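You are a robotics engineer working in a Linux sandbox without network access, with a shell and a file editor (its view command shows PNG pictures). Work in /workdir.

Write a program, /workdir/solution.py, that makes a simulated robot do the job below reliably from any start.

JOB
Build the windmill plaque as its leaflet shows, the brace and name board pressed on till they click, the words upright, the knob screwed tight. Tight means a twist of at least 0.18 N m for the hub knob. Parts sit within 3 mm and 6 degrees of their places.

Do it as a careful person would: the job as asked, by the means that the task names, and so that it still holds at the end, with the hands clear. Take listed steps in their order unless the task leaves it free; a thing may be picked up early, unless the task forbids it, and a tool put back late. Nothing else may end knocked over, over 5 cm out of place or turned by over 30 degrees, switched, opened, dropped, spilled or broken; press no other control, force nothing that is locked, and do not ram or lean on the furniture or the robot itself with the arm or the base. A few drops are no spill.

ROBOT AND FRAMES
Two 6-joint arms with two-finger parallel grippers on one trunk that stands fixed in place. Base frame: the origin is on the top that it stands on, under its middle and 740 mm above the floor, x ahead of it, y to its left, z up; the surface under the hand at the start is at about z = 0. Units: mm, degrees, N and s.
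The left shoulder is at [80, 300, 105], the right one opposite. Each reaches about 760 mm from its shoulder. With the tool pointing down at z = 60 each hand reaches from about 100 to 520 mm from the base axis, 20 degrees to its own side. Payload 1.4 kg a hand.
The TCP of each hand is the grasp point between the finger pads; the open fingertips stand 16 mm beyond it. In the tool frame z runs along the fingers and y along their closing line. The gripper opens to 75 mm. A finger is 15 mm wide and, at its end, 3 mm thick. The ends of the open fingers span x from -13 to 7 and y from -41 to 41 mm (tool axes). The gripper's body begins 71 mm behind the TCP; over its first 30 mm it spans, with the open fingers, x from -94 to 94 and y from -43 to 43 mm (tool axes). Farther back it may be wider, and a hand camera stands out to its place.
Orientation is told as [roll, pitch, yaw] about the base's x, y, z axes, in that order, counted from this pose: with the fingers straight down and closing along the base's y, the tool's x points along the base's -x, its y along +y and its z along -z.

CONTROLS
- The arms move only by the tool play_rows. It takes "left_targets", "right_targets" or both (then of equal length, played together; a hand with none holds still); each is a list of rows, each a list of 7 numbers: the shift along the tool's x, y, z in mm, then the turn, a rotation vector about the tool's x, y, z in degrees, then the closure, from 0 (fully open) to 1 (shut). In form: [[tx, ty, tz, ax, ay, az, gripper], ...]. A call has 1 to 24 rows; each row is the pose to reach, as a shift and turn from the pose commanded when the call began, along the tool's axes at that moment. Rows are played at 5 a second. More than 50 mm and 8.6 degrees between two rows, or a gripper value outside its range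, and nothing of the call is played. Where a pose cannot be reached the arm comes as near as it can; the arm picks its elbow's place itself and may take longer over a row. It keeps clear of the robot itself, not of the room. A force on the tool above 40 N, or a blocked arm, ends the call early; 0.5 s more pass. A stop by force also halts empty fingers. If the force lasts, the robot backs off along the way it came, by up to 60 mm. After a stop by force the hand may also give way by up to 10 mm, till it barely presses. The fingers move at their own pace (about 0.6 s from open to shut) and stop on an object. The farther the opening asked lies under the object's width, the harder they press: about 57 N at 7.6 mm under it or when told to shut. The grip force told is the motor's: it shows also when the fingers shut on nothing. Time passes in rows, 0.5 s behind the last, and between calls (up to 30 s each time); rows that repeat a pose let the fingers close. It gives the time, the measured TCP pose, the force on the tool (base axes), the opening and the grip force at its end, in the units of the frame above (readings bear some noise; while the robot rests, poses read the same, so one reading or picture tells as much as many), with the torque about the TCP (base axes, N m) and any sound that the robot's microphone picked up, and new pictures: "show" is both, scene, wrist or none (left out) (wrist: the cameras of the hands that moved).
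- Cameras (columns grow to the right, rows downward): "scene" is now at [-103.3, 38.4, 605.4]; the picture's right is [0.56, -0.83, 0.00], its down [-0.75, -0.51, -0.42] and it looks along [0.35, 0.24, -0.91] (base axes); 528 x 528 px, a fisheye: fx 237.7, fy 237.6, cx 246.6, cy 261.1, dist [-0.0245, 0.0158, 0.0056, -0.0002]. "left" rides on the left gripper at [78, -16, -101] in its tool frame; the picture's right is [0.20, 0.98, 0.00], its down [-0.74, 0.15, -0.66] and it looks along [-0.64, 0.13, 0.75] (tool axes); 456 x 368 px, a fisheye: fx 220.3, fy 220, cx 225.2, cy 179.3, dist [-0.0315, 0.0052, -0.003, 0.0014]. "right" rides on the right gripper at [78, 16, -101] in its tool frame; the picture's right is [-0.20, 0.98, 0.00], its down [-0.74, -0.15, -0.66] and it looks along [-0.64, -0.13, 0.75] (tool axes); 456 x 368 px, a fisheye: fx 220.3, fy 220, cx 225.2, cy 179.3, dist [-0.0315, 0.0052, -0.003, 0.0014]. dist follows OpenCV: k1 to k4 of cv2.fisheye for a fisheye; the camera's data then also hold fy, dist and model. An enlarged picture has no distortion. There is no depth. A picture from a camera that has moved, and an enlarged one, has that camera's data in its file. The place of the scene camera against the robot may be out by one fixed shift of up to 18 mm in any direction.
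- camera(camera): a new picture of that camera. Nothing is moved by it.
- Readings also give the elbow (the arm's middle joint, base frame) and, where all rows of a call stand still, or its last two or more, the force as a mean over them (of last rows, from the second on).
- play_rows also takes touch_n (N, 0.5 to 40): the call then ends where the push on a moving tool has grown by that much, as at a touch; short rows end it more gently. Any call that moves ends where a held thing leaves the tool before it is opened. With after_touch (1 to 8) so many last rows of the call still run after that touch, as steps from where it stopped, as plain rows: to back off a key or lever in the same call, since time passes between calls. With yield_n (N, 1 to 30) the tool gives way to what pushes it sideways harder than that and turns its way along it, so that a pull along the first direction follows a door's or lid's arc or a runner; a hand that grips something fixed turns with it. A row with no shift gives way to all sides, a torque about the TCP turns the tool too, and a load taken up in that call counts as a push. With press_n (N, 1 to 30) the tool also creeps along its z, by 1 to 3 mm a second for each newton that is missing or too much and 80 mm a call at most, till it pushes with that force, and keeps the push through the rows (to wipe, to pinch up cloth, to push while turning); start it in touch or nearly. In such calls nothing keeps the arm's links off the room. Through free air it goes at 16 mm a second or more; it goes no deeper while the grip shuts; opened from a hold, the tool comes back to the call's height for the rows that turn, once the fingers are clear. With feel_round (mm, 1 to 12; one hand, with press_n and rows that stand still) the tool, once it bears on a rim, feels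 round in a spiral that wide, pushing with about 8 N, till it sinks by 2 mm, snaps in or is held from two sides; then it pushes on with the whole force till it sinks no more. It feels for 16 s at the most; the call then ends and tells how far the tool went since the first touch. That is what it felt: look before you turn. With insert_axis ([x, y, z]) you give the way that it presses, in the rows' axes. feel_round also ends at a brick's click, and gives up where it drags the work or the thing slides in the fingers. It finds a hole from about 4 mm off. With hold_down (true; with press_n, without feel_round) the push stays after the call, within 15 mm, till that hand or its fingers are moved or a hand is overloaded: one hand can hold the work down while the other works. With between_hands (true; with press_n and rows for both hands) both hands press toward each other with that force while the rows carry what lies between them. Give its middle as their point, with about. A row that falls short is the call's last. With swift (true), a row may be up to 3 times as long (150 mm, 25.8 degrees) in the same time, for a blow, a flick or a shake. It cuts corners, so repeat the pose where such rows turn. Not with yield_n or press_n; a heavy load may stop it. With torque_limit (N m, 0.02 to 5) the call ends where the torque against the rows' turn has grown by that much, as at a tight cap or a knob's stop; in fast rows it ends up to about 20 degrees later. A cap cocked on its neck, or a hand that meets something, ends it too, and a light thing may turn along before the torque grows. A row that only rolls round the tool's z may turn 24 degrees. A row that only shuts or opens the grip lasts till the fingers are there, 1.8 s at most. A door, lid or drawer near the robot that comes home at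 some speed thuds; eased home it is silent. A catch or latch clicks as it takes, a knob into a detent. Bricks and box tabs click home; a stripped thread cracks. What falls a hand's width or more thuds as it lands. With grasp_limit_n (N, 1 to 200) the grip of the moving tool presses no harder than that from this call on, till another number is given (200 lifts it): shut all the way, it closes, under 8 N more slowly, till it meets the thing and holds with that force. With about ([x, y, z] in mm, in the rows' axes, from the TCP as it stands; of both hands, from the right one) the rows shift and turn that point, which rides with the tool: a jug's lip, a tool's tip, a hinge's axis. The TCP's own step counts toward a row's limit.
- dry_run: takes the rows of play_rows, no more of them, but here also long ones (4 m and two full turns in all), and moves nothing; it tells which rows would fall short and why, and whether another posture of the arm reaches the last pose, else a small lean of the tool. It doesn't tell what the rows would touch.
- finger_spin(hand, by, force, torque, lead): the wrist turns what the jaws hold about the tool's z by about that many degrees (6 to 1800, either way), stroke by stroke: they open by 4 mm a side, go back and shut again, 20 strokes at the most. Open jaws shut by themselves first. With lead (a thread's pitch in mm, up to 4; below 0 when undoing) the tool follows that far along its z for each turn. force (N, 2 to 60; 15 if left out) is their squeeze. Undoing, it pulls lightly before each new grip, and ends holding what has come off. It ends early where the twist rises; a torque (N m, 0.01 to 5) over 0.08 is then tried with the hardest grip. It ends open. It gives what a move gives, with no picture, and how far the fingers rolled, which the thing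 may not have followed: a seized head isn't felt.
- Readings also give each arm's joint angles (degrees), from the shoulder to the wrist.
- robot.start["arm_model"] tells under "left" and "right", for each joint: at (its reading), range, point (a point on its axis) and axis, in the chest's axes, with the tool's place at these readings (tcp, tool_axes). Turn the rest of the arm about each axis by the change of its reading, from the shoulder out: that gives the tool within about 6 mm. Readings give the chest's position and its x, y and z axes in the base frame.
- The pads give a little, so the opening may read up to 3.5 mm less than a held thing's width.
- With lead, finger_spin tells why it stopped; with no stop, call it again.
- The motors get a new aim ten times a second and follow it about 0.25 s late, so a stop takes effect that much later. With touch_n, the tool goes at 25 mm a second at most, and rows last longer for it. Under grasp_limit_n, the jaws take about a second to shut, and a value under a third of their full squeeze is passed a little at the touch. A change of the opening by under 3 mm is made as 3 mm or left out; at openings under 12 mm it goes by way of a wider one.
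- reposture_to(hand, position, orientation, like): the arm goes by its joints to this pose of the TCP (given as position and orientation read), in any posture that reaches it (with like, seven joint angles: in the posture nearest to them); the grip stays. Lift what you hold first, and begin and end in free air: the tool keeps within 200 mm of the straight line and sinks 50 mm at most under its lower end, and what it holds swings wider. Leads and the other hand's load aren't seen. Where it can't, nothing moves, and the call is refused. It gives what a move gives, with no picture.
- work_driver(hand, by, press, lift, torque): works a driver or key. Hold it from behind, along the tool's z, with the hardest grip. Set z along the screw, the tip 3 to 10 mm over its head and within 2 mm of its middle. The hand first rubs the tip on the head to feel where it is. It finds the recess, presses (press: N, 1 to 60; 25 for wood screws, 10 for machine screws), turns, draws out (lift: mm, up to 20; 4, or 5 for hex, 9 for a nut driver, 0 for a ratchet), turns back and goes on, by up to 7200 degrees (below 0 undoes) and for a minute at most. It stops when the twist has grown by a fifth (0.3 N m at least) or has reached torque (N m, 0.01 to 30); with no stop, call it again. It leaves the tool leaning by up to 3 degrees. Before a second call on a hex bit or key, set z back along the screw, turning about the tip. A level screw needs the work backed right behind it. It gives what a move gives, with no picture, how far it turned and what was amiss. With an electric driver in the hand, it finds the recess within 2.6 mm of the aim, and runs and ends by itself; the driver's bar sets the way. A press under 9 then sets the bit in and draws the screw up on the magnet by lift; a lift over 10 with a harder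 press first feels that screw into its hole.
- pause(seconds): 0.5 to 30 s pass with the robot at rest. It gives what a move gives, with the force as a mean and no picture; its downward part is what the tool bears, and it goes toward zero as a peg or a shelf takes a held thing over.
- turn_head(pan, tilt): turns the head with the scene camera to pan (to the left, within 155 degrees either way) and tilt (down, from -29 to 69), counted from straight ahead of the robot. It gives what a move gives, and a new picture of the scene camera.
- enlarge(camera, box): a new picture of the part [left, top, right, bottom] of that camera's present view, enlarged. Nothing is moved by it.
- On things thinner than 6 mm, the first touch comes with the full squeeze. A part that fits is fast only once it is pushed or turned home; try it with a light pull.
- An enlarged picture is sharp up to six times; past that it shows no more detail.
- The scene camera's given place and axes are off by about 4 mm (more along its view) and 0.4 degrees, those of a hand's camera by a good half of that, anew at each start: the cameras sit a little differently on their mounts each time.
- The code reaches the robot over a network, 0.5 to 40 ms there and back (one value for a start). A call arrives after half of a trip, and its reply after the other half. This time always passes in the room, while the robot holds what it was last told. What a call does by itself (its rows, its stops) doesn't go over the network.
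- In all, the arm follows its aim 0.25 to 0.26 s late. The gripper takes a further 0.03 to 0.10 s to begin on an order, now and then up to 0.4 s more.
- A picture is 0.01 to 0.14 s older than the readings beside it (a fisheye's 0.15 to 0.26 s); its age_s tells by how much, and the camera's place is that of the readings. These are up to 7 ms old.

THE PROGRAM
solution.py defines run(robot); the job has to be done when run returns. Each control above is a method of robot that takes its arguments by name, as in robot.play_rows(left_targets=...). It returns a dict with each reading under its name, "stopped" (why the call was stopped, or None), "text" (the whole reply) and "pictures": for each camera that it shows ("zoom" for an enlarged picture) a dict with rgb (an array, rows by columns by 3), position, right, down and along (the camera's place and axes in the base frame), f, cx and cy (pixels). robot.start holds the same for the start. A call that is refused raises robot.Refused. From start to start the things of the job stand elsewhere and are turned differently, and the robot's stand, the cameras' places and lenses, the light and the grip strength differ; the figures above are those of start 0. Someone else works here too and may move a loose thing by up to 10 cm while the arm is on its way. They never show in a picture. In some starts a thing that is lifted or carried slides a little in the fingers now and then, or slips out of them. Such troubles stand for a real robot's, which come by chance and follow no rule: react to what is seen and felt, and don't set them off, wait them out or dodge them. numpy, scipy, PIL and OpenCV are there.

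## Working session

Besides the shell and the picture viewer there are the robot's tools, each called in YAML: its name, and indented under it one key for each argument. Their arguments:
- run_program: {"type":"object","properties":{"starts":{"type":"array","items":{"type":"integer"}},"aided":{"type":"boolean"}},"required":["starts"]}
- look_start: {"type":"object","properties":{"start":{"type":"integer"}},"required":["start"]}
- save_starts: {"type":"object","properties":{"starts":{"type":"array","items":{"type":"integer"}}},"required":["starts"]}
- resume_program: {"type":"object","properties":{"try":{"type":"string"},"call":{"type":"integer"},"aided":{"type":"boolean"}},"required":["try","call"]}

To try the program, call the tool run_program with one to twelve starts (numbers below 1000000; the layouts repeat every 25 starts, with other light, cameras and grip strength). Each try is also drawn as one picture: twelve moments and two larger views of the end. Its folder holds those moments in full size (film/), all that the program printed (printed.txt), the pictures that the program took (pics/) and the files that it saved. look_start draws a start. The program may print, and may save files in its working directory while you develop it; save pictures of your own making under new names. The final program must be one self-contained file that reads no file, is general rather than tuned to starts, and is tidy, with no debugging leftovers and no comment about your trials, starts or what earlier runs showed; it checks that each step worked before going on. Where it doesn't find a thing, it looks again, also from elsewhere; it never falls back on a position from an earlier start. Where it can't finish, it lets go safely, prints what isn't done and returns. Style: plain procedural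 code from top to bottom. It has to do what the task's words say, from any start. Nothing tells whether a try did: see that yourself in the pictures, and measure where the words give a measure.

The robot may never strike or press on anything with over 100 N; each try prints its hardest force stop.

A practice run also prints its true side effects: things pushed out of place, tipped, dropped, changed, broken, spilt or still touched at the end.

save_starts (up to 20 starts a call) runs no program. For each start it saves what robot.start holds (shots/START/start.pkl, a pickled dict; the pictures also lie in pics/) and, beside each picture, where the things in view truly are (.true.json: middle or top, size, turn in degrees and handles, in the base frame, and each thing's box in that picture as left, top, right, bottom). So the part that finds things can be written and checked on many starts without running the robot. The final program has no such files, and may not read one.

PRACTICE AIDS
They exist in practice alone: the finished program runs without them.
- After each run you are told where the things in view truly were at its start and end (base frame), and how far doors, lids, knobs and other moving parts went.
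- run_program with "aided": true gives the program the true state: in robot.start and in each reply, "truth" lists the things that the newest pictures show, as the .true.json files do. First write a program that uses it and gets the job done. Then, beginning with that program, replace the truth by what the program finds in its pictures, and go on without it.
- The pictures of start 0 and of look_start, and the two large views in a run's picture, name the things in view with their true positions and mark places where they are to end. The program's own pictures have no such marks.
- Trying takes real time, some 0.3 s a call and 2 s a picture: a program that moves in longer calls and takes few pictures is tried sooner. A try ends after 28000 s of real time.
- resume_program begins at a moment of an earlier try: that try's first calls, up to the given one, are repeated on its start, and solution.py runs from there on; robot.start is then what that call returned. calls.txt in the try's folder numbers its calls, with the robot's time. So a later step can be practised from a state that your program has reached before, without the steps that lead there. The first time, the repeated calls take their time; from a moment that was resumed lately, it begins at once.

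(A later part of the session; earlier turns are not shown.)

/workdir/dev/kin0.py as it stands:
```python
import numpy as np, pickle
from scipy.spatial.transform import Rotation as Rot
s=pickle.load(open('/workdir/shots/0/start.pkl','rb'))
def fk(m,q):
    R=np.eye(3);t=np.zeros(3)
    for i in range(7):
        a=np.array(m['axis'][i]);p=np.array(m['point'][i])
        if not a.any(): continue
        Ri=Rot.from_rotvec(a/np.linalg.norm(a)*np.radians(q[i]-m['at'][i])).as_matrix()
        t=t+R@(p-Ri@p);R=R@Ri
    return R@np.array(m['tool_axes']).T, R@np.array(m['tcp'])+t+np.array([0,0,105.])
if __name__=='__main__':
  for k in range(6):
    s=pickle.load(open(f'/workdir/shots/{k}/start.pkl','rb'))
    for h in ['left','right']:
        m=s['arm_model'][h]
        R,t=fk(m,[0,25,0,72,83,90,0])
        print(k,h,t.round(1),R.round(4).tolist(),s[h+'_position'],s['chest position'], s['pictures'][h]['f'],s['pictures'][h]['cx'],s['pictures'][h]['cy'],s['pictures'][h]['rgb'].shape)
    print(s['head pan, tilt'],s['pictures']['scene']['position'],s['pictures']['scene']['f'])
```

View /workdir/pics/all20.png

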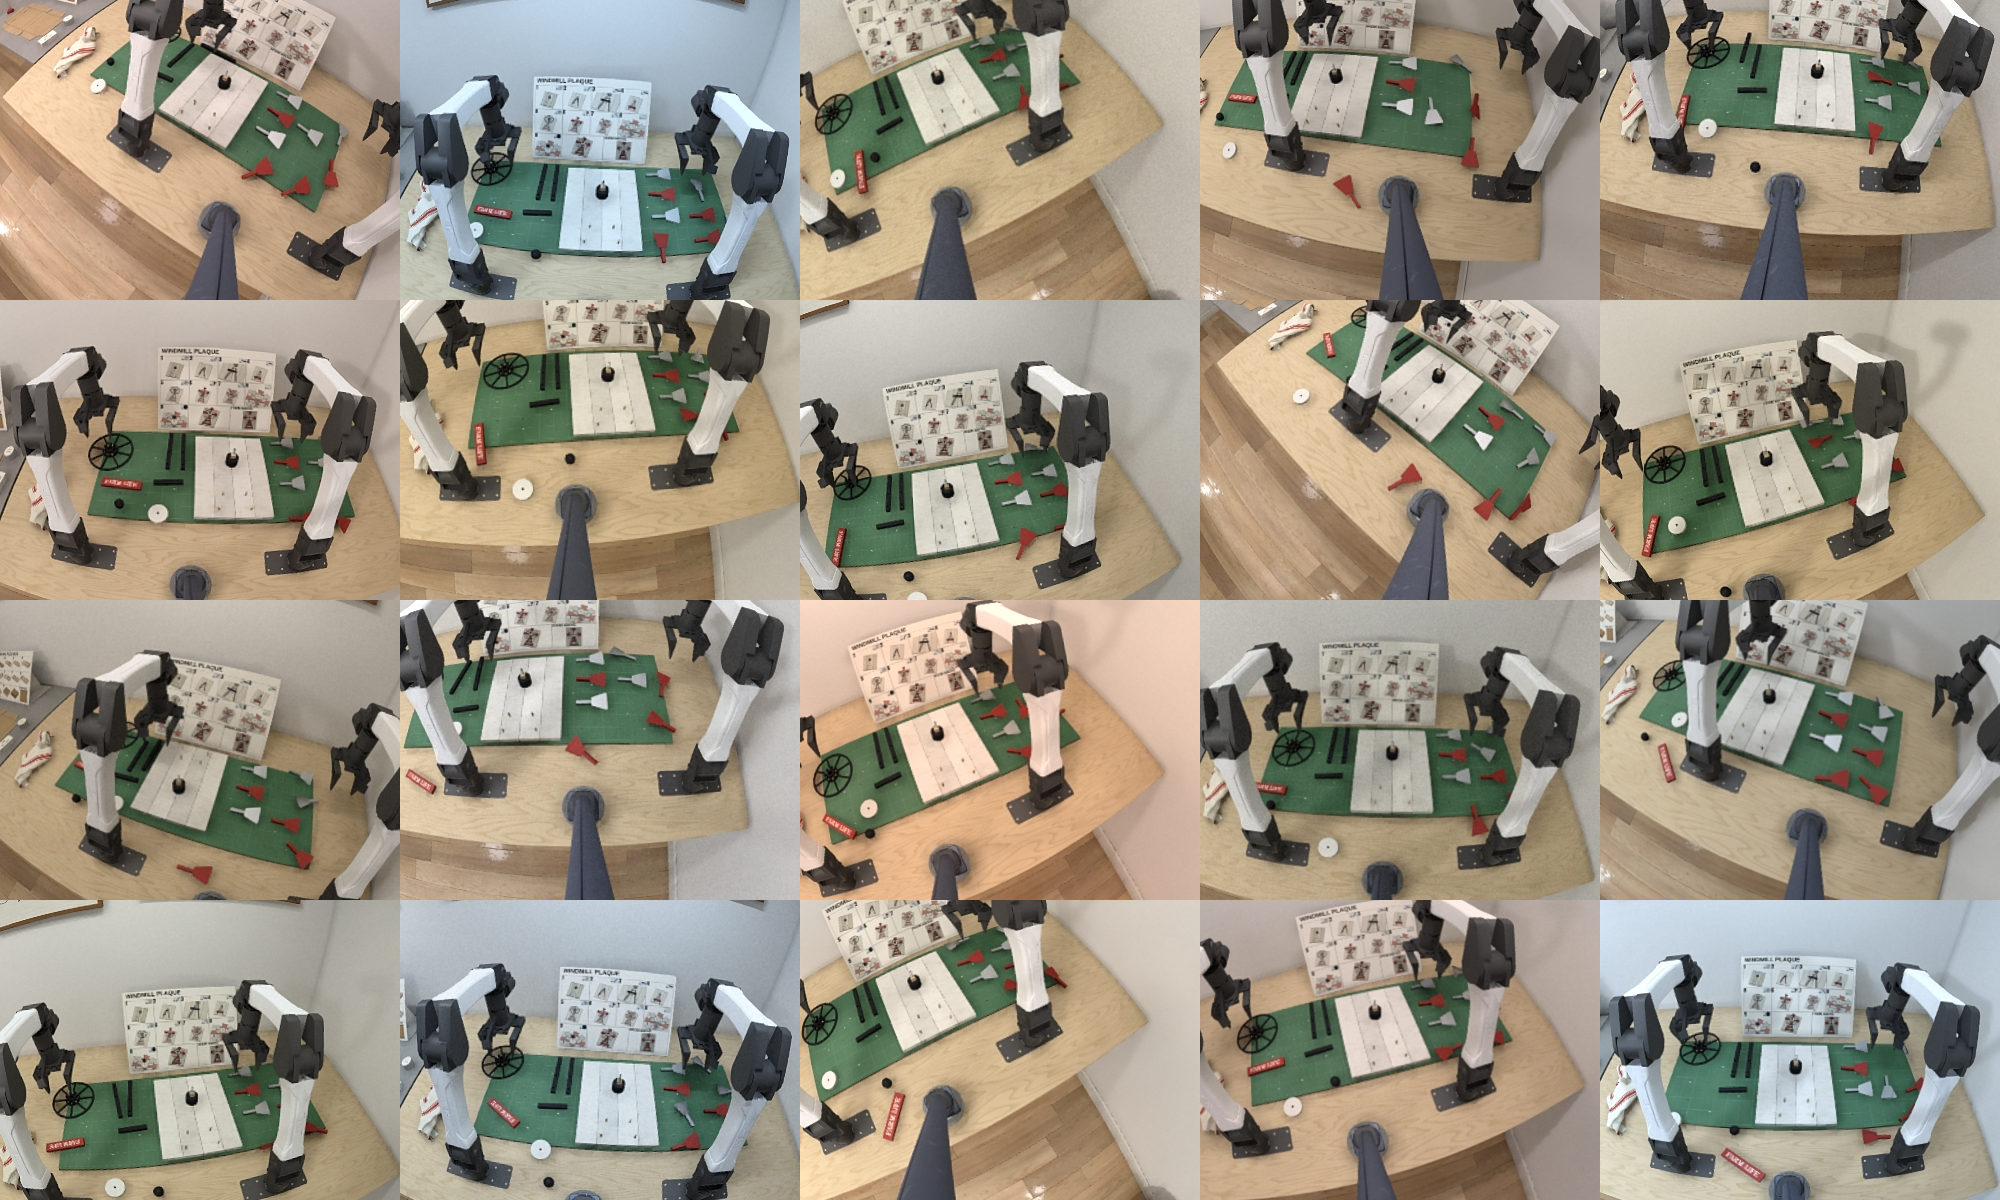

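```bash
cd /workdir/dev; cat > k1.py <<'E'
from kin0 import *
np.set_printoptions(suppress=True,precision=2,linewidth=150)
def chain(m,q):
    R=np.eye(3);t=np.zeros(3);out=[]
    for i in range(7):
        a=np.array(m['axis'][i]);p=np.array(m['point'][i])
        if not a.any(): continue
        out.append((R@p+t,R@a))
        Ri=Rot.from_rotvec(a/np.linalg.norm(a)*np.radians(q[i]-m['at'][i])).as_matrix()
        t=t+R@(p-Ri@p);R=R@Ri
    return out, R@np.array(m['tool_axes']).T, R@np.array(m['tcp'])+t
for h in ['left','right']:
  acc=[]
  for k in range(20):
    s=pickle.load(open(f'/workdir/shots/{k}/start.pkl','rb'))
    o,R,t=chain(s['arm_model'][h],[0,0,0,90,90,90,0])
    acc.append(np.r_[np.array([np.r_[a,b] for a,b in o]).ravel(),t,R.ravel()])
  m=np.mean(acc,0);print(h);print(m[:36].reshape(6,6),m[36:39],m[39:]); print(np.std(acc,0).max())
E
python3 k1.py
```

```text
left
[[ 60.   300.   -40.9    0.     0.    -1.  ]
 [ 80.   299.98   0.     0.     1.     0.  ]
 [ 80.   299.97 264.03   0.     1.     0.  ]
 [324.98 299.98 324.04   0.     1.     0.  ]
 [364.49 300.   250.03   1.    -0.     0.  ]
 [325.   300.   214.74  -0.     0.     1.  ]] [280.98 299.99  83.73] [-1.  0.  0.  0.  1. -0. -0.  0. -1.]
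0.03364669515268131
right
[[  60.   -300.    -40.9     0.      0.      1.  ]
 [  80.   -299.98    0.      0.      1.      0.  ]
 [  79.99 -299.97  264.03    0.      1.     -0.  ]
 [ 324.98 -299.98  324.02    0.      1.     -0.  ]
 [ 364.49 -300.01  250.03   -1.      0.     -0.  ]
 [ 325.   -300.    214.72   -0.     -0.     -1.  ]] [ 281.   -300.01   83.72] [-1.  0. -0.  0.  1. -0.  0. -0. -1.]
0.03821239473332223
```

```bash
cd /workdir/dev; cat > lib0.py <<'E'
import numpy as np, pickle, math
from scipy.spatial.transform import Rotation as Rot
R0=np.diag([-1.,1,-1])
def ori(o): return Rot.from_euler('xyz',o,degrees=True).as_matrix()@R0
def unori(R): return Rot.from_matrix(R@R0).as_euler('xyz',degrees=True)
class Bot:
    def __init__(s,robot):
        s.r=robot; s.last=robot.start; s.g={'left':0.,'right':0.}; s.log=[]; s.f=open('log.txt','w')
    def p(s,*a): print(*a,file=s.f,flush=True)
    def pose(s,h): return np.array(s.last[h+'_position'],float), ori(s.last[h+'_orientation'])
    def call(s,name,**k):
        r=getattr(s.r,name)(**k)
        if 'left_position' in r: s.last=r
        s.log.append((name,k,{a:b for a,b in r.items()}))
        return r
    def rel(s,h,d,rv=(0,0,0),step=30,astep=7,hold=1,**k):
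        p,R=s.pose(h); d=R.T@np.array(d,float); rv=R.T@np.array(rv,float)
        n=int(min(24-hold,max(1,math.ceil(np.linalg.norm(d)/step),math.ceil(np.linalg.norm(rv)/astep))))
        rows=[[*(d*i/n),*(rv*i/n),s.g[h]] for i in list(range(1,n+1))+[n]*hold]
        return s.call('play_rows',**{h+'_targets':[[float(x) for x in r] for r in rows]},**k)
    def goto(s,h,P,o,it=2,**k):
        RT=ori(o) if np.ndim(o)==1 else o
        for i in range(it):
            p,R=s.pose(h)
            r=s.rel(h,np.array(P)-p,Rot.from_matrix(RT@R.T).as_rotvec(degrees=True),**k)
            p,R=s.pose(h)
            s.p(h,'goto',np.round(P,1),'err',(p-P).round(1),Rot.from_matrix(R@RT.T).as_rotvec(degrees=True).round(1),'F',r[h+'_force'],r['stopped'],r[h+'_joint angles'])
        return r
    def grip(s,h,g,**k):
        s.g[h]=g
        r=s.rel(h,[0,0,0],hold=0,**k); s.p('grip',r[h+'_width'],r[h+'_grasp_force']); return r
    def save(s): pickle.dump(s.log,open('log.pkl','wb'))
E
cd /workdir; cat > solution.py <<'E'
import sys; sys.path.insert(0,'/workdir/dev')
from lib0 import *
def run(robot):
    b=Bot(robot)
    print(b.call('dry_run',left_targets=[[0,0,0,0,0,0,0],[-300,0,0,0,0,0,0]])['text'])
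    def shot(h,boxes=()):
        b.call('camera',camera=h)
        for x in boxes: b.call('enlarge',camera=h,box=x)
    r=b.goto('left',[420,385,90],[0,0,0]); print(r['text']); print(r.keys())
    shot('left',[[120,40,330,250]])
    b.goto('left',[380,160,90],[0,0,-20])
    shot('left',[[120,40,330,250]])
    b.goto('left',[300,20,110],[0,-10,-30])
    shot('left',[[120,40,330,250]])
    b.goto('left',[380,10,130],[0,-20,-30])
    shot('left',[[120,40,330,250]])
    b.goto('right',[400,-240,80],[0,0,0])
    shot('right',[[120,40,330,250]])
    b.save()
E
```

```text
(no output)
```

run_program:
  starts: [1]

```text
start 1: the program ran to its end; ended at 13 s after 21 calls; force stops 0; side effects: none; picture: runs/004_start1/film.png
truly, at the start (base frame, mm): pallet plaque middle [340.0, -20.0, 52.0], turned -90.0 degrees; tower leg middle [430.0, 181.0, 15.0], turned -1.0 degrees; tower leg middle [430.0, 135.0, 15.0], turned 1.0 degrees; slotted wheel middle [477.0, 385.0, 17.0], turned 150.0 degrees; red windmill sail middle [201.0, -196.0, 19.0], turned 1.0 degrees; silver windmill sail middle [479.0, -220.0, 19.0], turned -85.0 degrees; red windmill sail middle [221.0, -350.0, 19.0], turned -87.0 degrees; silver windmill sail middle [307.0, -220.0, 19.0], turned -89.0 degrees; red windmill sail middle [307.0, -350.0, 19.0], turned -91.0 degrees; silver windmill sail middle [258.0, -444.0, 19.0], turned 179.0 degrees; red windmill sail middle [393.0, -220.0, 19.0], turned -95.0 degrees; silver windmill sail middle [409.0, -366.0, 19.0], turned 3.0 degrees; white hub cover middle [216.0, 358.0, 15.0], turned -103.0 degrees; tower brace middle [305.0, 175.0, 15.0], turned -86.0 degrees; red name board middle [290.0, 320.0, 15.0], turned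 -93.0 degrees; hub knob middle [167.0, 156.0, 20.0], turned -110.0 degrees
truly, at the end (base frame, mm): pallet plaque middle [340.0, -20.0, 52.0], turned -90.0 degrees; tower leg middle [430.0, 181.0, 15.0], turned -1.0 degrees; tower leg middle [430.0, 135.0, 15.0], turned 1.0 degrees; slotted wheel middle [477.0, 385.0, 17.0], turned 150.0 degrees; red windmill sail middle [201.0, -196.0, 19.0], turned 1.0 degrees; silver windmill sail middle [479.0, -220.0, 19.0], turned -85.0 degrees; red windmill sail middle [221.0, -350.0, 19.0], turned -87.0 degrees; silver windmill sail middle [307.0, -220.0, 19.0], turned -89.0 degrees; red windmill sail middle [307.0, -350.0, 19.0], turned -91.0 degrees; silver windmill sail middle [258.0, -444.0, 19.0], turned 179.0 degrees; red windmill sail middle [393.0, -220.0, 19.0], turned -95.0 degrees; silver windmill sail middle [409.0, -366.0, 19.0], turned 3.0 degrees; tower brace middle [305.0, 175.0, 15.0], turned -86.0 degrees; red name board middle [290.0, 320.0, 15.0], turned -93.0 degrees; hub knob middle [167.0, 156.0, 20.0], turned -110.0 degrees; green project board middle [350.0, -20.0, 5.0], turned -90.0 degrees
left hand would fall short: row 2 (row 2: joint 4 at its end (1 is at the shoulder); short by 250.0 mm and 0.0 degrees; no clear posture reaches the last pose from here)
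t: 2.5
left_position: [422.0, 385.4, 89.1]
left_orientation: [0.1, -0.1, -0.1]
left_force: [-7.0, -1.5, -1.3]
left_wrist_torque: [0.01, 0.03, 0.02]
left_width: 74.9
left_grasp_force: 0.1
left_joint angles: [-11.9, 32.5, 0.0, 70.8, 76.6, 90.0, -11.9]
left_elbow: [218.1, 332.9, 328.0]
right_position: [397.5, -297.7, 131.1]
right_orientation: [0.2, 0.1, -0.2]
right_force: [-0.2, -0.3, -0.9]
right_wrist_torque: [0.02, -0.02, -0.03]
right_width: 74.9
right_grasp_force: 0.0
right_joint angles: [0.2, 24.9, 0.0, 72.7, 82.4, 89.8, 0.4]
right_elbow: [191.1, -299.1, 344.0]
left joints allow a turn about the tool's z of: [110.0, -130.0]
chest position: [0.2, -0.0, 105.0]
chest axes: [[1.0, 0.0, 0.0], [0.0, 1.0, 0.0], [0.0, 0.0, 1.0]]
head pan, tilt: [3.0, 43.7]
dict_keys(['stopped', 'text', 't', 'left_position', 'left_orientation', 'left_force', 'left_wrist_torque', 'left_width', 'left_grasp_force', 'left_joint angles', 'left_elbow', 'right_position', 'right_orientation', 'right_force', 'right_wrist_torque', 'right_width', 'right_grasp_force', 'right_joint angles', 'right_elbow', "left joints allow a turn about the tool's z of", 'chest position', 'chest axes', 'head pan, tilt', 'pictures'])
```

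```bash
cd /workdir; cat runs/004_start1/log.txt; ls runs/004_start1/pics | grep png | tr '\n' ' '; cat > dev/mont.py <<'E'
import sys,glob
from PIL import Image, ImageDraw
def mont(files,out,cols=3,scale=1.0):
    ims=[Image.open(f).convert('RGB') if isinstance(f,str) else Image.fromarray(f) for f in files]
    if scale!=1: ims=[i.resize((int(i.width*scale),int(i.height*scale)),Image.LANCZOS) for i in ims]
    w=max(i.width for i in ims);h=max(i.height for i in ims);rows=-(-len(ims)//cols)
    m=Image.new('RGB',(w*cols,h*rows))
    for k,i in enumerate(ims):
        m.paste(i,(w*(k%cols),h*(k//cols)))
        ImageDraw.Draw(m).text((w*(k%cols)+3,h*(k//cols)+3),files[k].split('/')[-1] if isinstance(files[k],str) else str(k),fill=(255,255,0))
    m.save(out)
if __name__=='__main__':
    mont(sys.argv[3:],'/workdir/pics/m.png',int(sys.argv[1]),float(sys.argv[2]))
E
python3 dev/mont.py 4 1 $(ls runs/004_start1/pics/*.png | tail -10)
```

```text
left goto [420 385  90] err [-3.2  0.   2.4] [ 0.  -0.1  0.2] F [-5.8, -0.5, -0.7] None [-12.0, 31.3, 0.0, 71.9, 76.7, 90.0, -11.8]
left goto [420 385  90] err [ 2.   0.4 -0.9] [ 0.1 -0.1 -0.1] F [-7.0, -1.5, -1.3] None [-11.9, 32.5, 0.0, 70.8, 76.6, 90.0, -11.9]
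left goto [380 160  90] err [ 1.5 -1.6 -2.6] [-0.2  0.2 -0.3] F [-3.2, 0.4, -1.0] None [23.3, 27.9, 0.0, 78.3, 73.9, 89.8, 3.0]
left goto [380 160  90] err [ 0.8 -0.7 -1.6] [-0.1  0.4 -0.2] F [1.1, -0.5, -1.7] None [23.2, 27.8, 0.0, 78.2, 74.2, 89.8, 3.0]
left goto [300  20 110] err [-1.4  1.5  4.3] [-0.1 -0.2  0.1] F [-2.3, 2.0, -1.4] None [48.7, 21.2, 0.0, 80.9, 68.3, 93.3, 18.6]
left goto [300  20 110] err [ 0.1 -0.1  0.3] [-0.1 -0.2  0.2] F [-0.3, 1.1, 0.3] None [48.7, 21.7, 0.0, 81.1, 67.6, 93.3, 18.6]
left goto [380  10 130] err [ 1.4  2.2 -0.3] [0.  0.1 0.4] F [-4.4, 4.5, -3.3] None [42.3, 27.5, 0.0, 69.1, 64.0, 94.3, 12.0]
left goto [380  10 130] err [ 0.  -0.4 -0.7] [ 0.1 -0.  -0.3] F [-1.8, 2.3, -2.2] None [42.7, 27.5, 0.0, 69.1, 63.8, 94.3, 11.7]
right goto [ 400 -240   80] err [-0.5 -1.3  1.5] [0.2 0.  0. ] F [0.1, -0.4, 1.7] None [8.6, 26.1, 0.0, 82.2, 71.6, 89.8, 8.6]
right goto [ 400 -240   80] err [-0.4  0.7 -0.2] [-0.1 -0.   0.1] F [-3.0, -0.6, -1.2] None [9.1, 26.4, 0.0, 82.2, 71.4, 90.1, 8.9]
000_left.png 000_right.png 000_scene.png 004_left.png 005_zoom.png 009_left.png 010_zoom.png 013_left.png 014_zoom.png 018_left.png 019_zoom.png 022_right.png 023_zoom.png 
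```

View /workdir/pics/m.png

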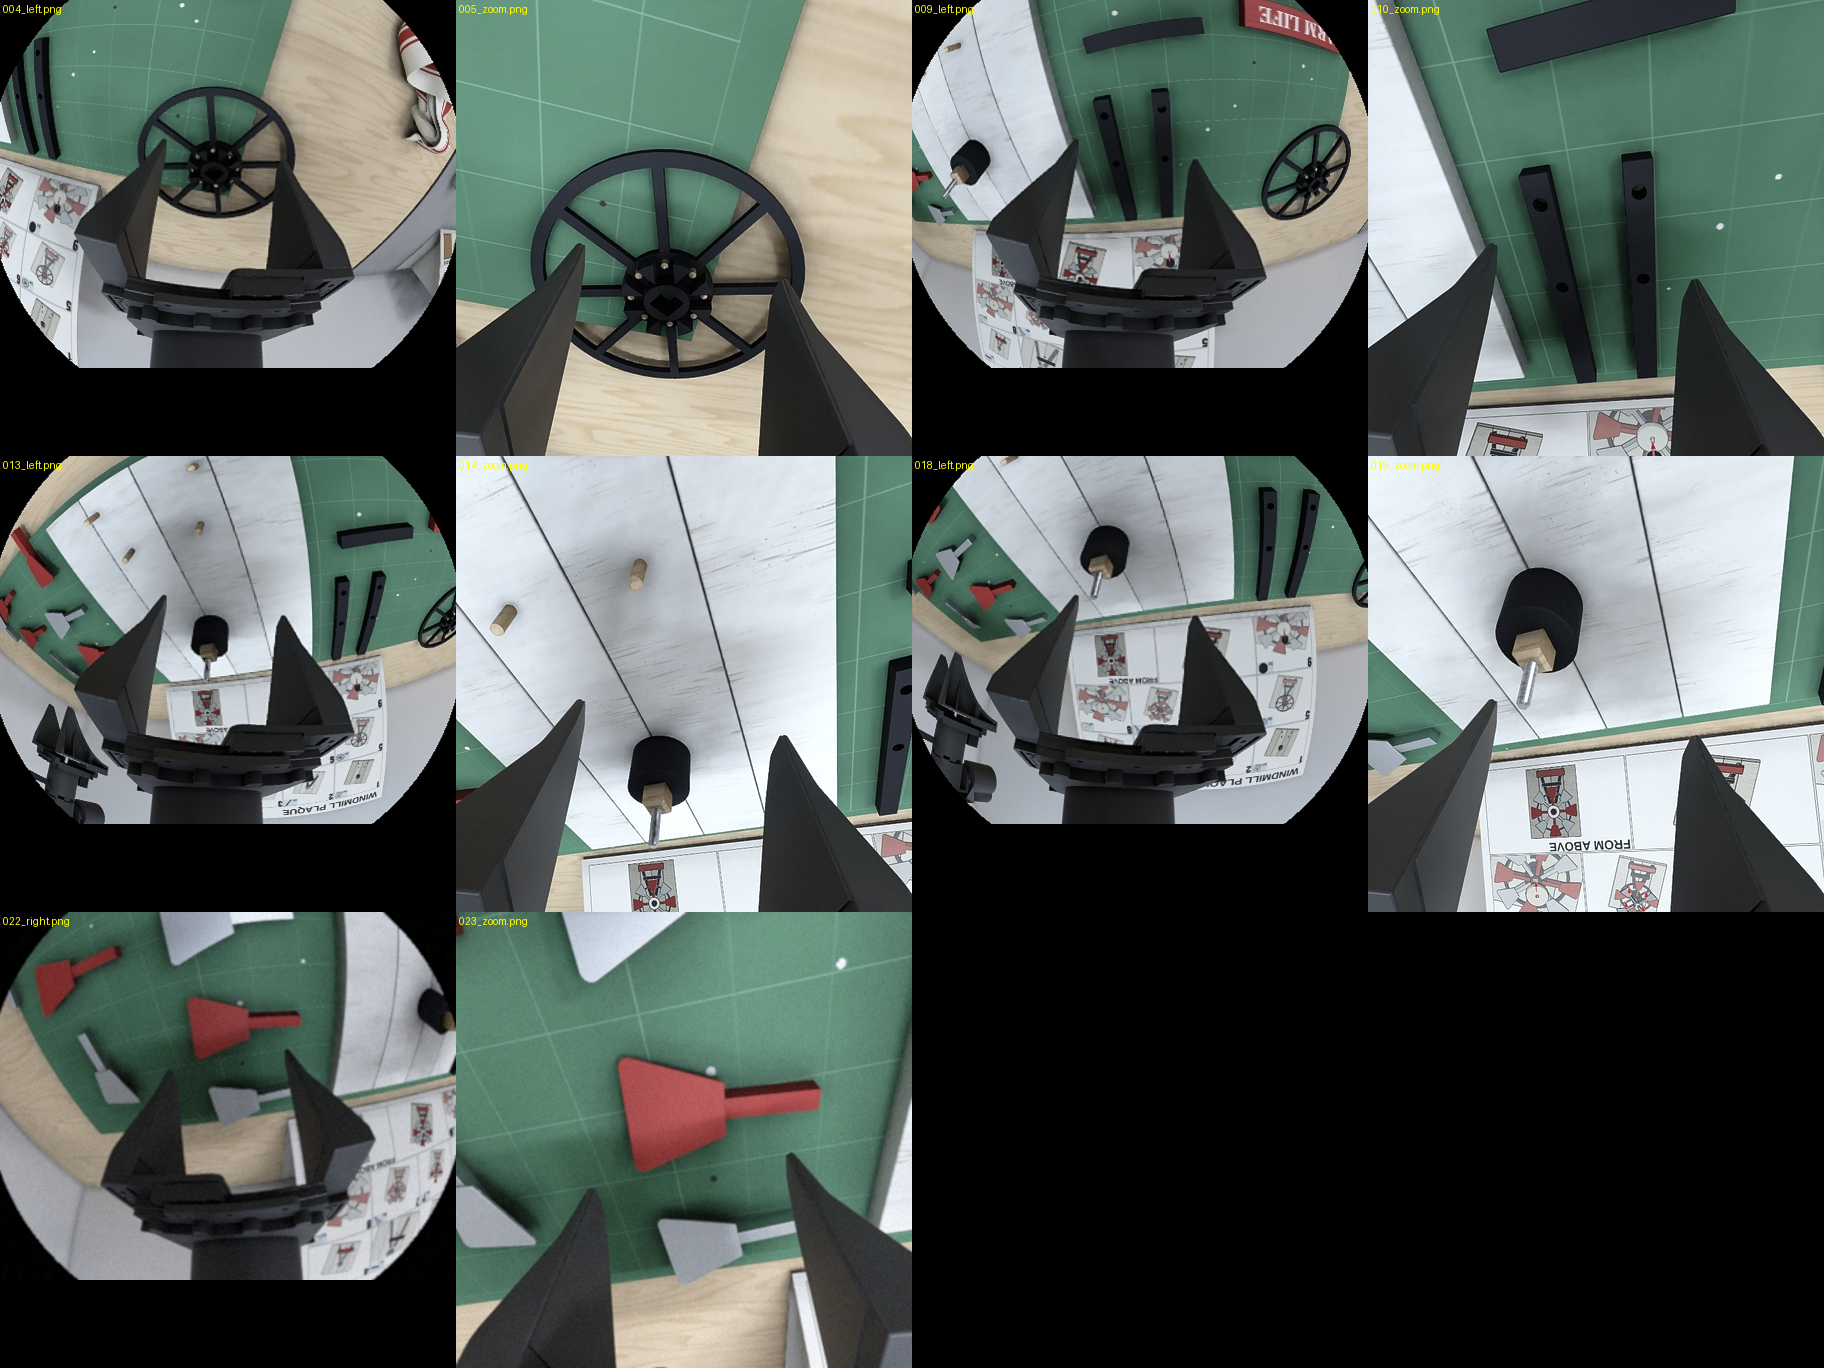

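```bash
cd /workdir/dev; cat >> lib0.py <<'E'
def proj(pic,P):
    P=np.atleast_2d(P)-pic['position']
    c=np.c_[P@pic['right'],P@pic['down'],P@pic['along']]
    if pic.get('model')=='fisheye':
        r=np.hypot(c[:,0],c[:,1])+1e-9; th=np.arctan2(r,c[:,2]); k=pic['dist']
        d=th*(1+k[0]*th**2+k[1]*th**4+k[2]*th**6+k[3]*th**8)/r
    else: d=1/c[:,2]
    return np.c_[pic['cx']+pic['f']*d*c[:,0],pic['cy']+pic.get('fy',pic['f'])*d*c[:,1]]
def shot(b,h,pts=(),half=45):
    pic=b.call('camera',camera=h)['pictures'][h]
    H,W=pic['rgb'].shape[:2]
    for P in pts:
        u,v=proj(pic,np.array(P[:3],float))[0]; hh=P[3] if len(P)>3 else half
        u=np.clip(u,hh,W-hh);v=np.clip(v,hh,H-hh)
        b.call('enlarge',camera=h,box=[int(u-hh),int(v-hh),int(u+hh),int(v+hh)])
E
cd /workdir; cat > solution.py <<'E'
import sys; sys.path.insert(0,'/workdir/dev')
from lib0 import *
def run(robot):
    b=Bot(robot)
    W=[477,385,20]
    b.goto('left',[490,385,55],[0,0,0]); shot(b,'left',[W+[50],W+[130]])
    b.goto('left',[450,385,50],[0,-30,0]); shot(b,'left',[W+[50]])
    b.goto('left',[500,385,70],[0,15,0]); shot(b,'left',[W+[50]])
    b.goto('left',[400,300,100],[0,0,0])
    b.goto('right',[400,-230,60],[0,0,0]); shot(b,'right',[[393,-220,19,90]])
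    b.goto('right',[370,-220,55],[0,-25,0]); shot(b,'right',[[393,-220,19,90]])
    b.goto('right',[393,-240,55],[0,0,90]); shot(b,'right',[[393,-220,19,90]])
    b.goto('right',[393,-220,55],[0,0,0])
    b.goto('right',[393,-200,55],[0,0,-90]); shot(b,'right',[[393,-220,19,90]])
    b.goto('right',[400,-300,130],[0,0,0])
    b.goto('left',[200,156,70],[0,0,-30]); shot(b,'left',[[167,156,20,45]])
    b.goto('left',[250,358,80],[0,10,0]); shot(b,'left',[[216,358,15,70]])
    b.goto('left',[290,320,80],[0,0,0]); shot(b,'left',[[290,320,15,120]])
    b.goto('left',[370,20,120],[0,-20,-35]); shot(b,'left',[[405,-20,60,60]])
    b.goto('left',[260,0,70],[0,0,-35]); shot(b,'left',[[245,-20,30,120],[280,10,30,40]])
    b.save()
E
```

```text
(no output)
```

run_program:
  starts: [1]

```text
start 1: the program ran to its end; ended at 48 s after 56 calls; force stops 0; side effects: none; picture: runs/005_start1/film.png
truly, at the start (base frame, mm): pallet plaque middle [340.0, -20.0, 52.0], turned -90.0 degrees; tower leg middle [430.0, 181.0, 15.0], turned -1.0 degrees; tower leg middle [430.0, 135.0, 15.0], turned 1.0 degrees; slotted wheel middle [477.0, 385.0, 17.0], turned 150.0 degrees; red windmill sail middle [201.0, -196.0, 19.0], turned 1.0 degrees; silver windmill sail middle [479.0, -220.0, 19.0], turned -85.0 degrees; red windmill sail middle [221.0, -350.0, 19.0], turned -87.0 degrees; silver windmill sail middle [307.0, -220.0, 19.0], turned -89.0 degrees; red windmill sail middle [307.0, -350.0, 19.0], turned -91.0 degrees; silver windmill sail middle [258.0, -444.0, 19.0], turned 179.0 degrees; red windmill sail middle [393.0, -220.0, 19.0], turned -95.0 degrees; silver windmill sail middle [409.0, -366.0, 19.0], turned 3.0 degrees; white hub cover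 middle [216.0, 358.0, 15.0], turned -103.0 degrees; tower brace middle [305.0, 175.0, 15.0], turned -86.0 degrees; red name board middle [290.0, 320.0, 15.0], turned -93.0 degrees; hub knob middle [167.0, 156.0, 20.0], turned -110.0 degrees
truly, at the end (base frame, mm): pallet plaque middle [340.0, -20.0, 52.0], turned -90.0 degrees; tower leg middle [430.0, 181.0, 15.0], turned -1.0 degrees; tower leg middle [430.0, 135.0, 15.0], turned 1.0 degrees; slotted wheel middle [477.0, 385.0, 17.0], turned 150.0 degrees; red windmill sail middle [201.0, -196.0, 19.0], turned 1.0 degrees; silver windmill sail middle [479.0, -220.0, 19.0], turned -85.0 degrees; red windmill sail middle [221.0, -350.0, 19.0], turned -87.0 degrees; silver windmill sail middle [307.0, -220.0, 19.0], turned -89.0 degrees; red windmill sail middle [307.0, -350.0, 19.0], turned -91.0 degrees; silver windmill sail middle [258.0, -444.0, 19.0], turned 179.0 degrees; red windmill sail middle [393.0, -220.0, 19.0], turned -95.0 degrees; silver windmill sail middle [409.0, -366.0, 19.0], turned 3.0 degrees; tower brace middle [223.0, 178.0, 15.0], turned -70.0 degrees; red name board middle [290.0, 320.0, 15.0], turned -93.0 degrees; hub knob middle [167.0, 156.0, 20.0], turned -110.0 degrees; green project board middle [350.0, -20.0, 5.0], turned -90.0 degrees
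```

```bash
cd /workdir; R=$(ls -d runs/* | tail -1); python3 dev/mont.py 4 1 $(ls $R/pics/*zoom.png)
```

```text
(no output)
```

View /workdir/pics/m.png

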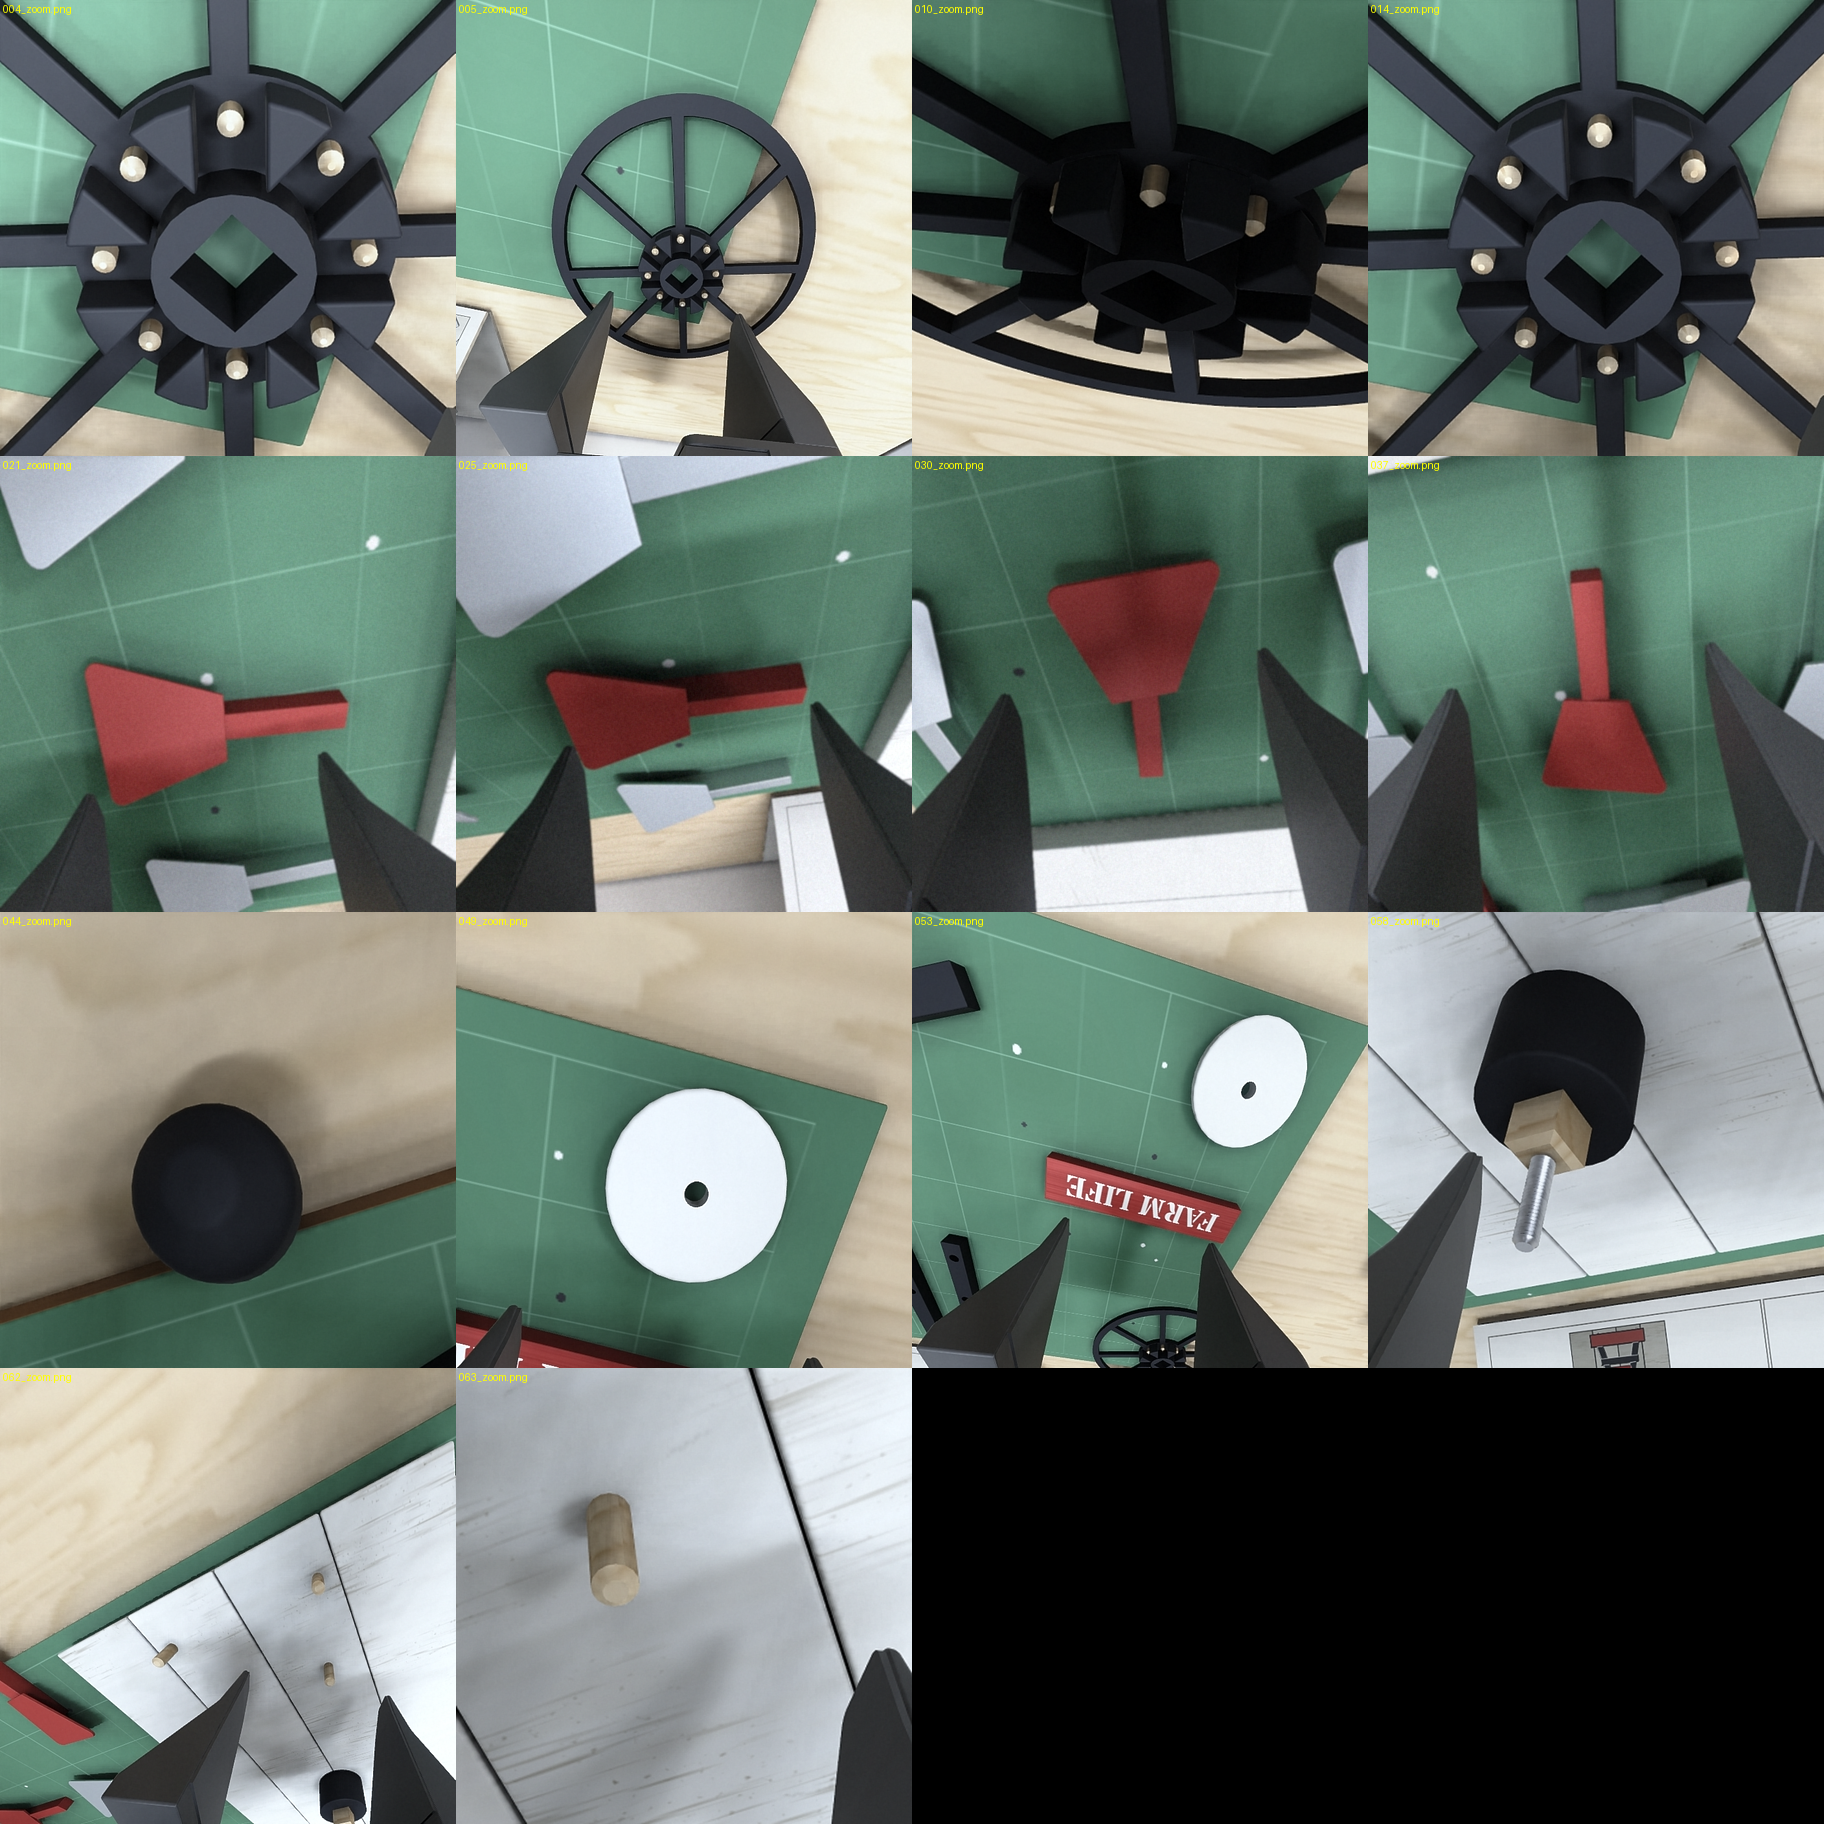

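```bash
mkdir -p /workdir/dev/src; cd /workdir/dev/src; cat > 00_head.py <<'E'
import itertools
import math

import cv2
import numpy as np
from scipy.spatial.transform import Rotation

E
cat > 10_pose.py <<'E'
# ---------------------------------------------------------------- poses (4 x 4 matrices, mm)

UP = np.array([0.0, 0.0, 1.0])


def shift(x=0.0, y=0.0, z=0.0):
    pose = np.eye(4)
    pose[:3, 3] = x, y, z
    return pose


def turn(x=0.0, y=0.0, z=0.0):
    """The pose of a rotation vector in degrees."""
    pose = np.eye(4)
    pose[:3, :3] = cv2.Rodrigues(np.radians([x, y, z], dtype=float))[0]
    return pose


def inv(pose):
    out = np.eye(4)
    out[:3, :3] = pose[:3, :3].T
    out[:3, 3] = -pose[:3, :3].T @ pose[:3, 3]
    return out


def carry(pose, points):
    return np.asarray(points, float) @ pose[:3, :3].T + pose[:3, 3]


def nudged(pose, step):
    """The pose shifted by step[:3] and turned about its own origin by step[3:], in outer axes."""
    out = pose.copy()
    out[:3, :3] = turn(*step[3:])[:3, :3] @ pose[:3, :3]
    out[:3, 3] += step[:3]
    return out


def gap(start, end):
    """The step that nudges start onto end."""
    spin = Rotation.from_matrix(end[:3, :3] @ start[:3, :3].T).as_rotvec(degrees=True)
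    return np.r_[end[:3, 3] - start[:3, 3], spin]


def heading(pose):
    return math.degrees(math.atan2(pose[1, 0], pose[0, 0]))


def lean(pose):
    return math.degrees(math.acos(np.clip(pose[2, 2], -1.0, 1.0)))


def unit(vectors):
    return vectors / (np.linalg.norm(vectors, axis=-1, keepdims=True) + 1e-12)


E
cat > 20_solids.py <<'E'
# ---------------------------------------------------------------- solids

def rectangle(x0, x1, y0, y1):
    return np.array([[x0, y0], [x1, y0], [x1, y1], [x0, y1]], float)


def circle(radius, x=0.0, y=0.0, sides=32):
    angles = np.arange(sides) * 2 * np.pi / sides
    return np.c_[x + radius * np.cos(angles), y + radius * np.sin(angles)]


def at_height(outline, z):
    return np.c_[outline, np.full(len(outline), float(z))]


def loft(rings, paint, pose=np.eye(4)):
    """A convex solid through rings of corners, listed from the bottom up and anticlockwise."""
    rings = carry(pose, np.array(rings))
    ahead = np.roll(rings, -1, axis=1)
    sides = unit(np.cross(ahead[1:] - rings[:-1], rings[1:] - ahead[:-1]))
    ends = unit(np.cross(rings, ahead).sum(axis=1))
    count = rings.shape[1]
    layers = np.concatenate([np.tile(-ends[0], (1, count, 1)), sides, np.tile(ends[-1], (1, count, 1))])
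    edges = [np.stack([rings, ahead, layers[:-1], layers[1:]], axis=2),
             np.stack([rings[:-1], rings[1:], sides, np.roll(sides, 1, axis=1)], axis=2)]
    normals = np.vstack([sides.reshape(-1, 3), -ends[0], ends[-1]])
    anchors = np.vstack([rings[:-1].reshape(-1, 3), rings[0, 0], rings[-1, 0]])
    return {"edges": np.vstack([e.reshape(-1, 4, 3) for e in edges]), "paint": paint,
            "planes": np.c_[normals, (normals * anchors).sum(axis=1)], "corners": rings.reshape(-1, 3)}


def prism(outline, z0, z1, paint, pose=np.eye(4)):
    return loft([at_height(outline, z0), at_height(outline, z1)], paint, pose)


def lathe(profile, paint, x=0.0, y=0.0, sides=32):
    return loft([at_height(circle(radius, x, y, sides), z) for radius, z in profile], paint)


def drawn(points, paint, normal=UP):
    """A line on a face: it shows where that face does, and hides nothing."""
    points = np.asarray(points, float)
    normals = np.tile(normal, (len(points) - 1, 1))
    return {"edges": np.stack([points[:-1], points[1:], normals, normals], axis=1), "paint": paint}


def shape(pieces):
    edges = np.vstack([piece["edges"] for piece in pieces])
    fold = (edges[:, 2] * edges[:, 3]).sum(axis=1)
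    solids = [piece for piece in pieces if "planes" in piece]
    return {"edges": edges,
            "paint": np.concatenate([[piece["paint"]] * len(piece["edges"]) for piece in pieces]),
            "drawn": np.concatenate([["planes" not in piece] * len(piece["edges"]) for piece in pieces]),
            "sharp": fold < 0.5,
            "solids": [piece["planes"] for piece in solids],
            "corners": [piece["corners"] for piece in solids]}


def hidden(body, pose, eye, points, margin=0.0):
    """Which points the body, grown by the margin, hides from the eye."""
    back = inv(pose)
    eye, points = carry(back, eye), carry(back, points)
    out = np.zeros(len(points), bool)
    for planes in body["solids"]:
        near = planes[:, :3] @ eye - planes[:, 3] - margin
        far = points @ planes[:, :3].T - planes[:, 3] - margin
        rows = np.flatnonzero(~out & ~((far > 0) & (near > 0)).any(axis=1))
        far = far[rows]
        with np.errstate(divide="ignore", invalid="ignore"):
            crossing = near / (near - far)
        enter = np.where(near > 0, crossing, 0.0).max(axis=1, initial=0.0)
        leave = np.where(far > 0, crossing, 1.0).min(axis=1, initial=1.0)
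        out[rows] = enter < leave
    return out


E
cd /workdir; cat > solution.py <<'E'
import sys; sys.path.insert(0,'/workdir/dev')
from lib0 import *
import time
def run(robot):
    b=Bot(robot)
    rng=np.random.default_rng(0)
    t0=time.time()
    for h,sg in [('left',1),('right',-1)]:
        for i in range(16):
            P=[rng.uniform(180,330),-20+sg*rng.uniform(-20,170),rng.uniform(125,200)]
            if P[0]<260 and i%2: P[2]=rng.uniform(75,110)
            az=math.degrees(math.atan2(P[1]-300*sg,P[0]-60))
            tilt=-rng.uniform(5,30)
            R=Rot.from_euler('z',az,degrees=True)*Rot.from_euler('yxz',[tilt,rng.uniform(-12,12),rng.uniform(-80,80)][::1],degrees=True) if 0 else Rot.from_euler('z',az,degrees=True)*Rot.from_euler('y',tilt,degrees=True)*Rot.from_euler('x',rng.uniform(-12,12),degrees=True)*Rot.from_euler('z',rng.uniform(-70,70),degrees=True)
            p,_=b.pose(h)
            if p[2]<125: b.goto(h,[p[0],p[1],130],b.pose(h)[1],it=1)
            b.goto(h,[P[0],P[1],max(P[2],130)],R.as_matrix()@R0,it=1,hold=2)
            if P[2]<130: b.goto(h,P,R.as_matrix()@R0,it=1,hold=2)
            t1=time.time()
            shot(b,h,[[330,-20,30,110]])
            b.p('time',time.time()-t0,time.time()-t1)
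        p,_=b.pose(h);b.goto(h,[p[0],p[1],150],b.pose(h)[1],it=1)
        b.goto(h,[350,300*sg,130],[0,0,0])
    b.save()
E
```

```text
(no output)
```

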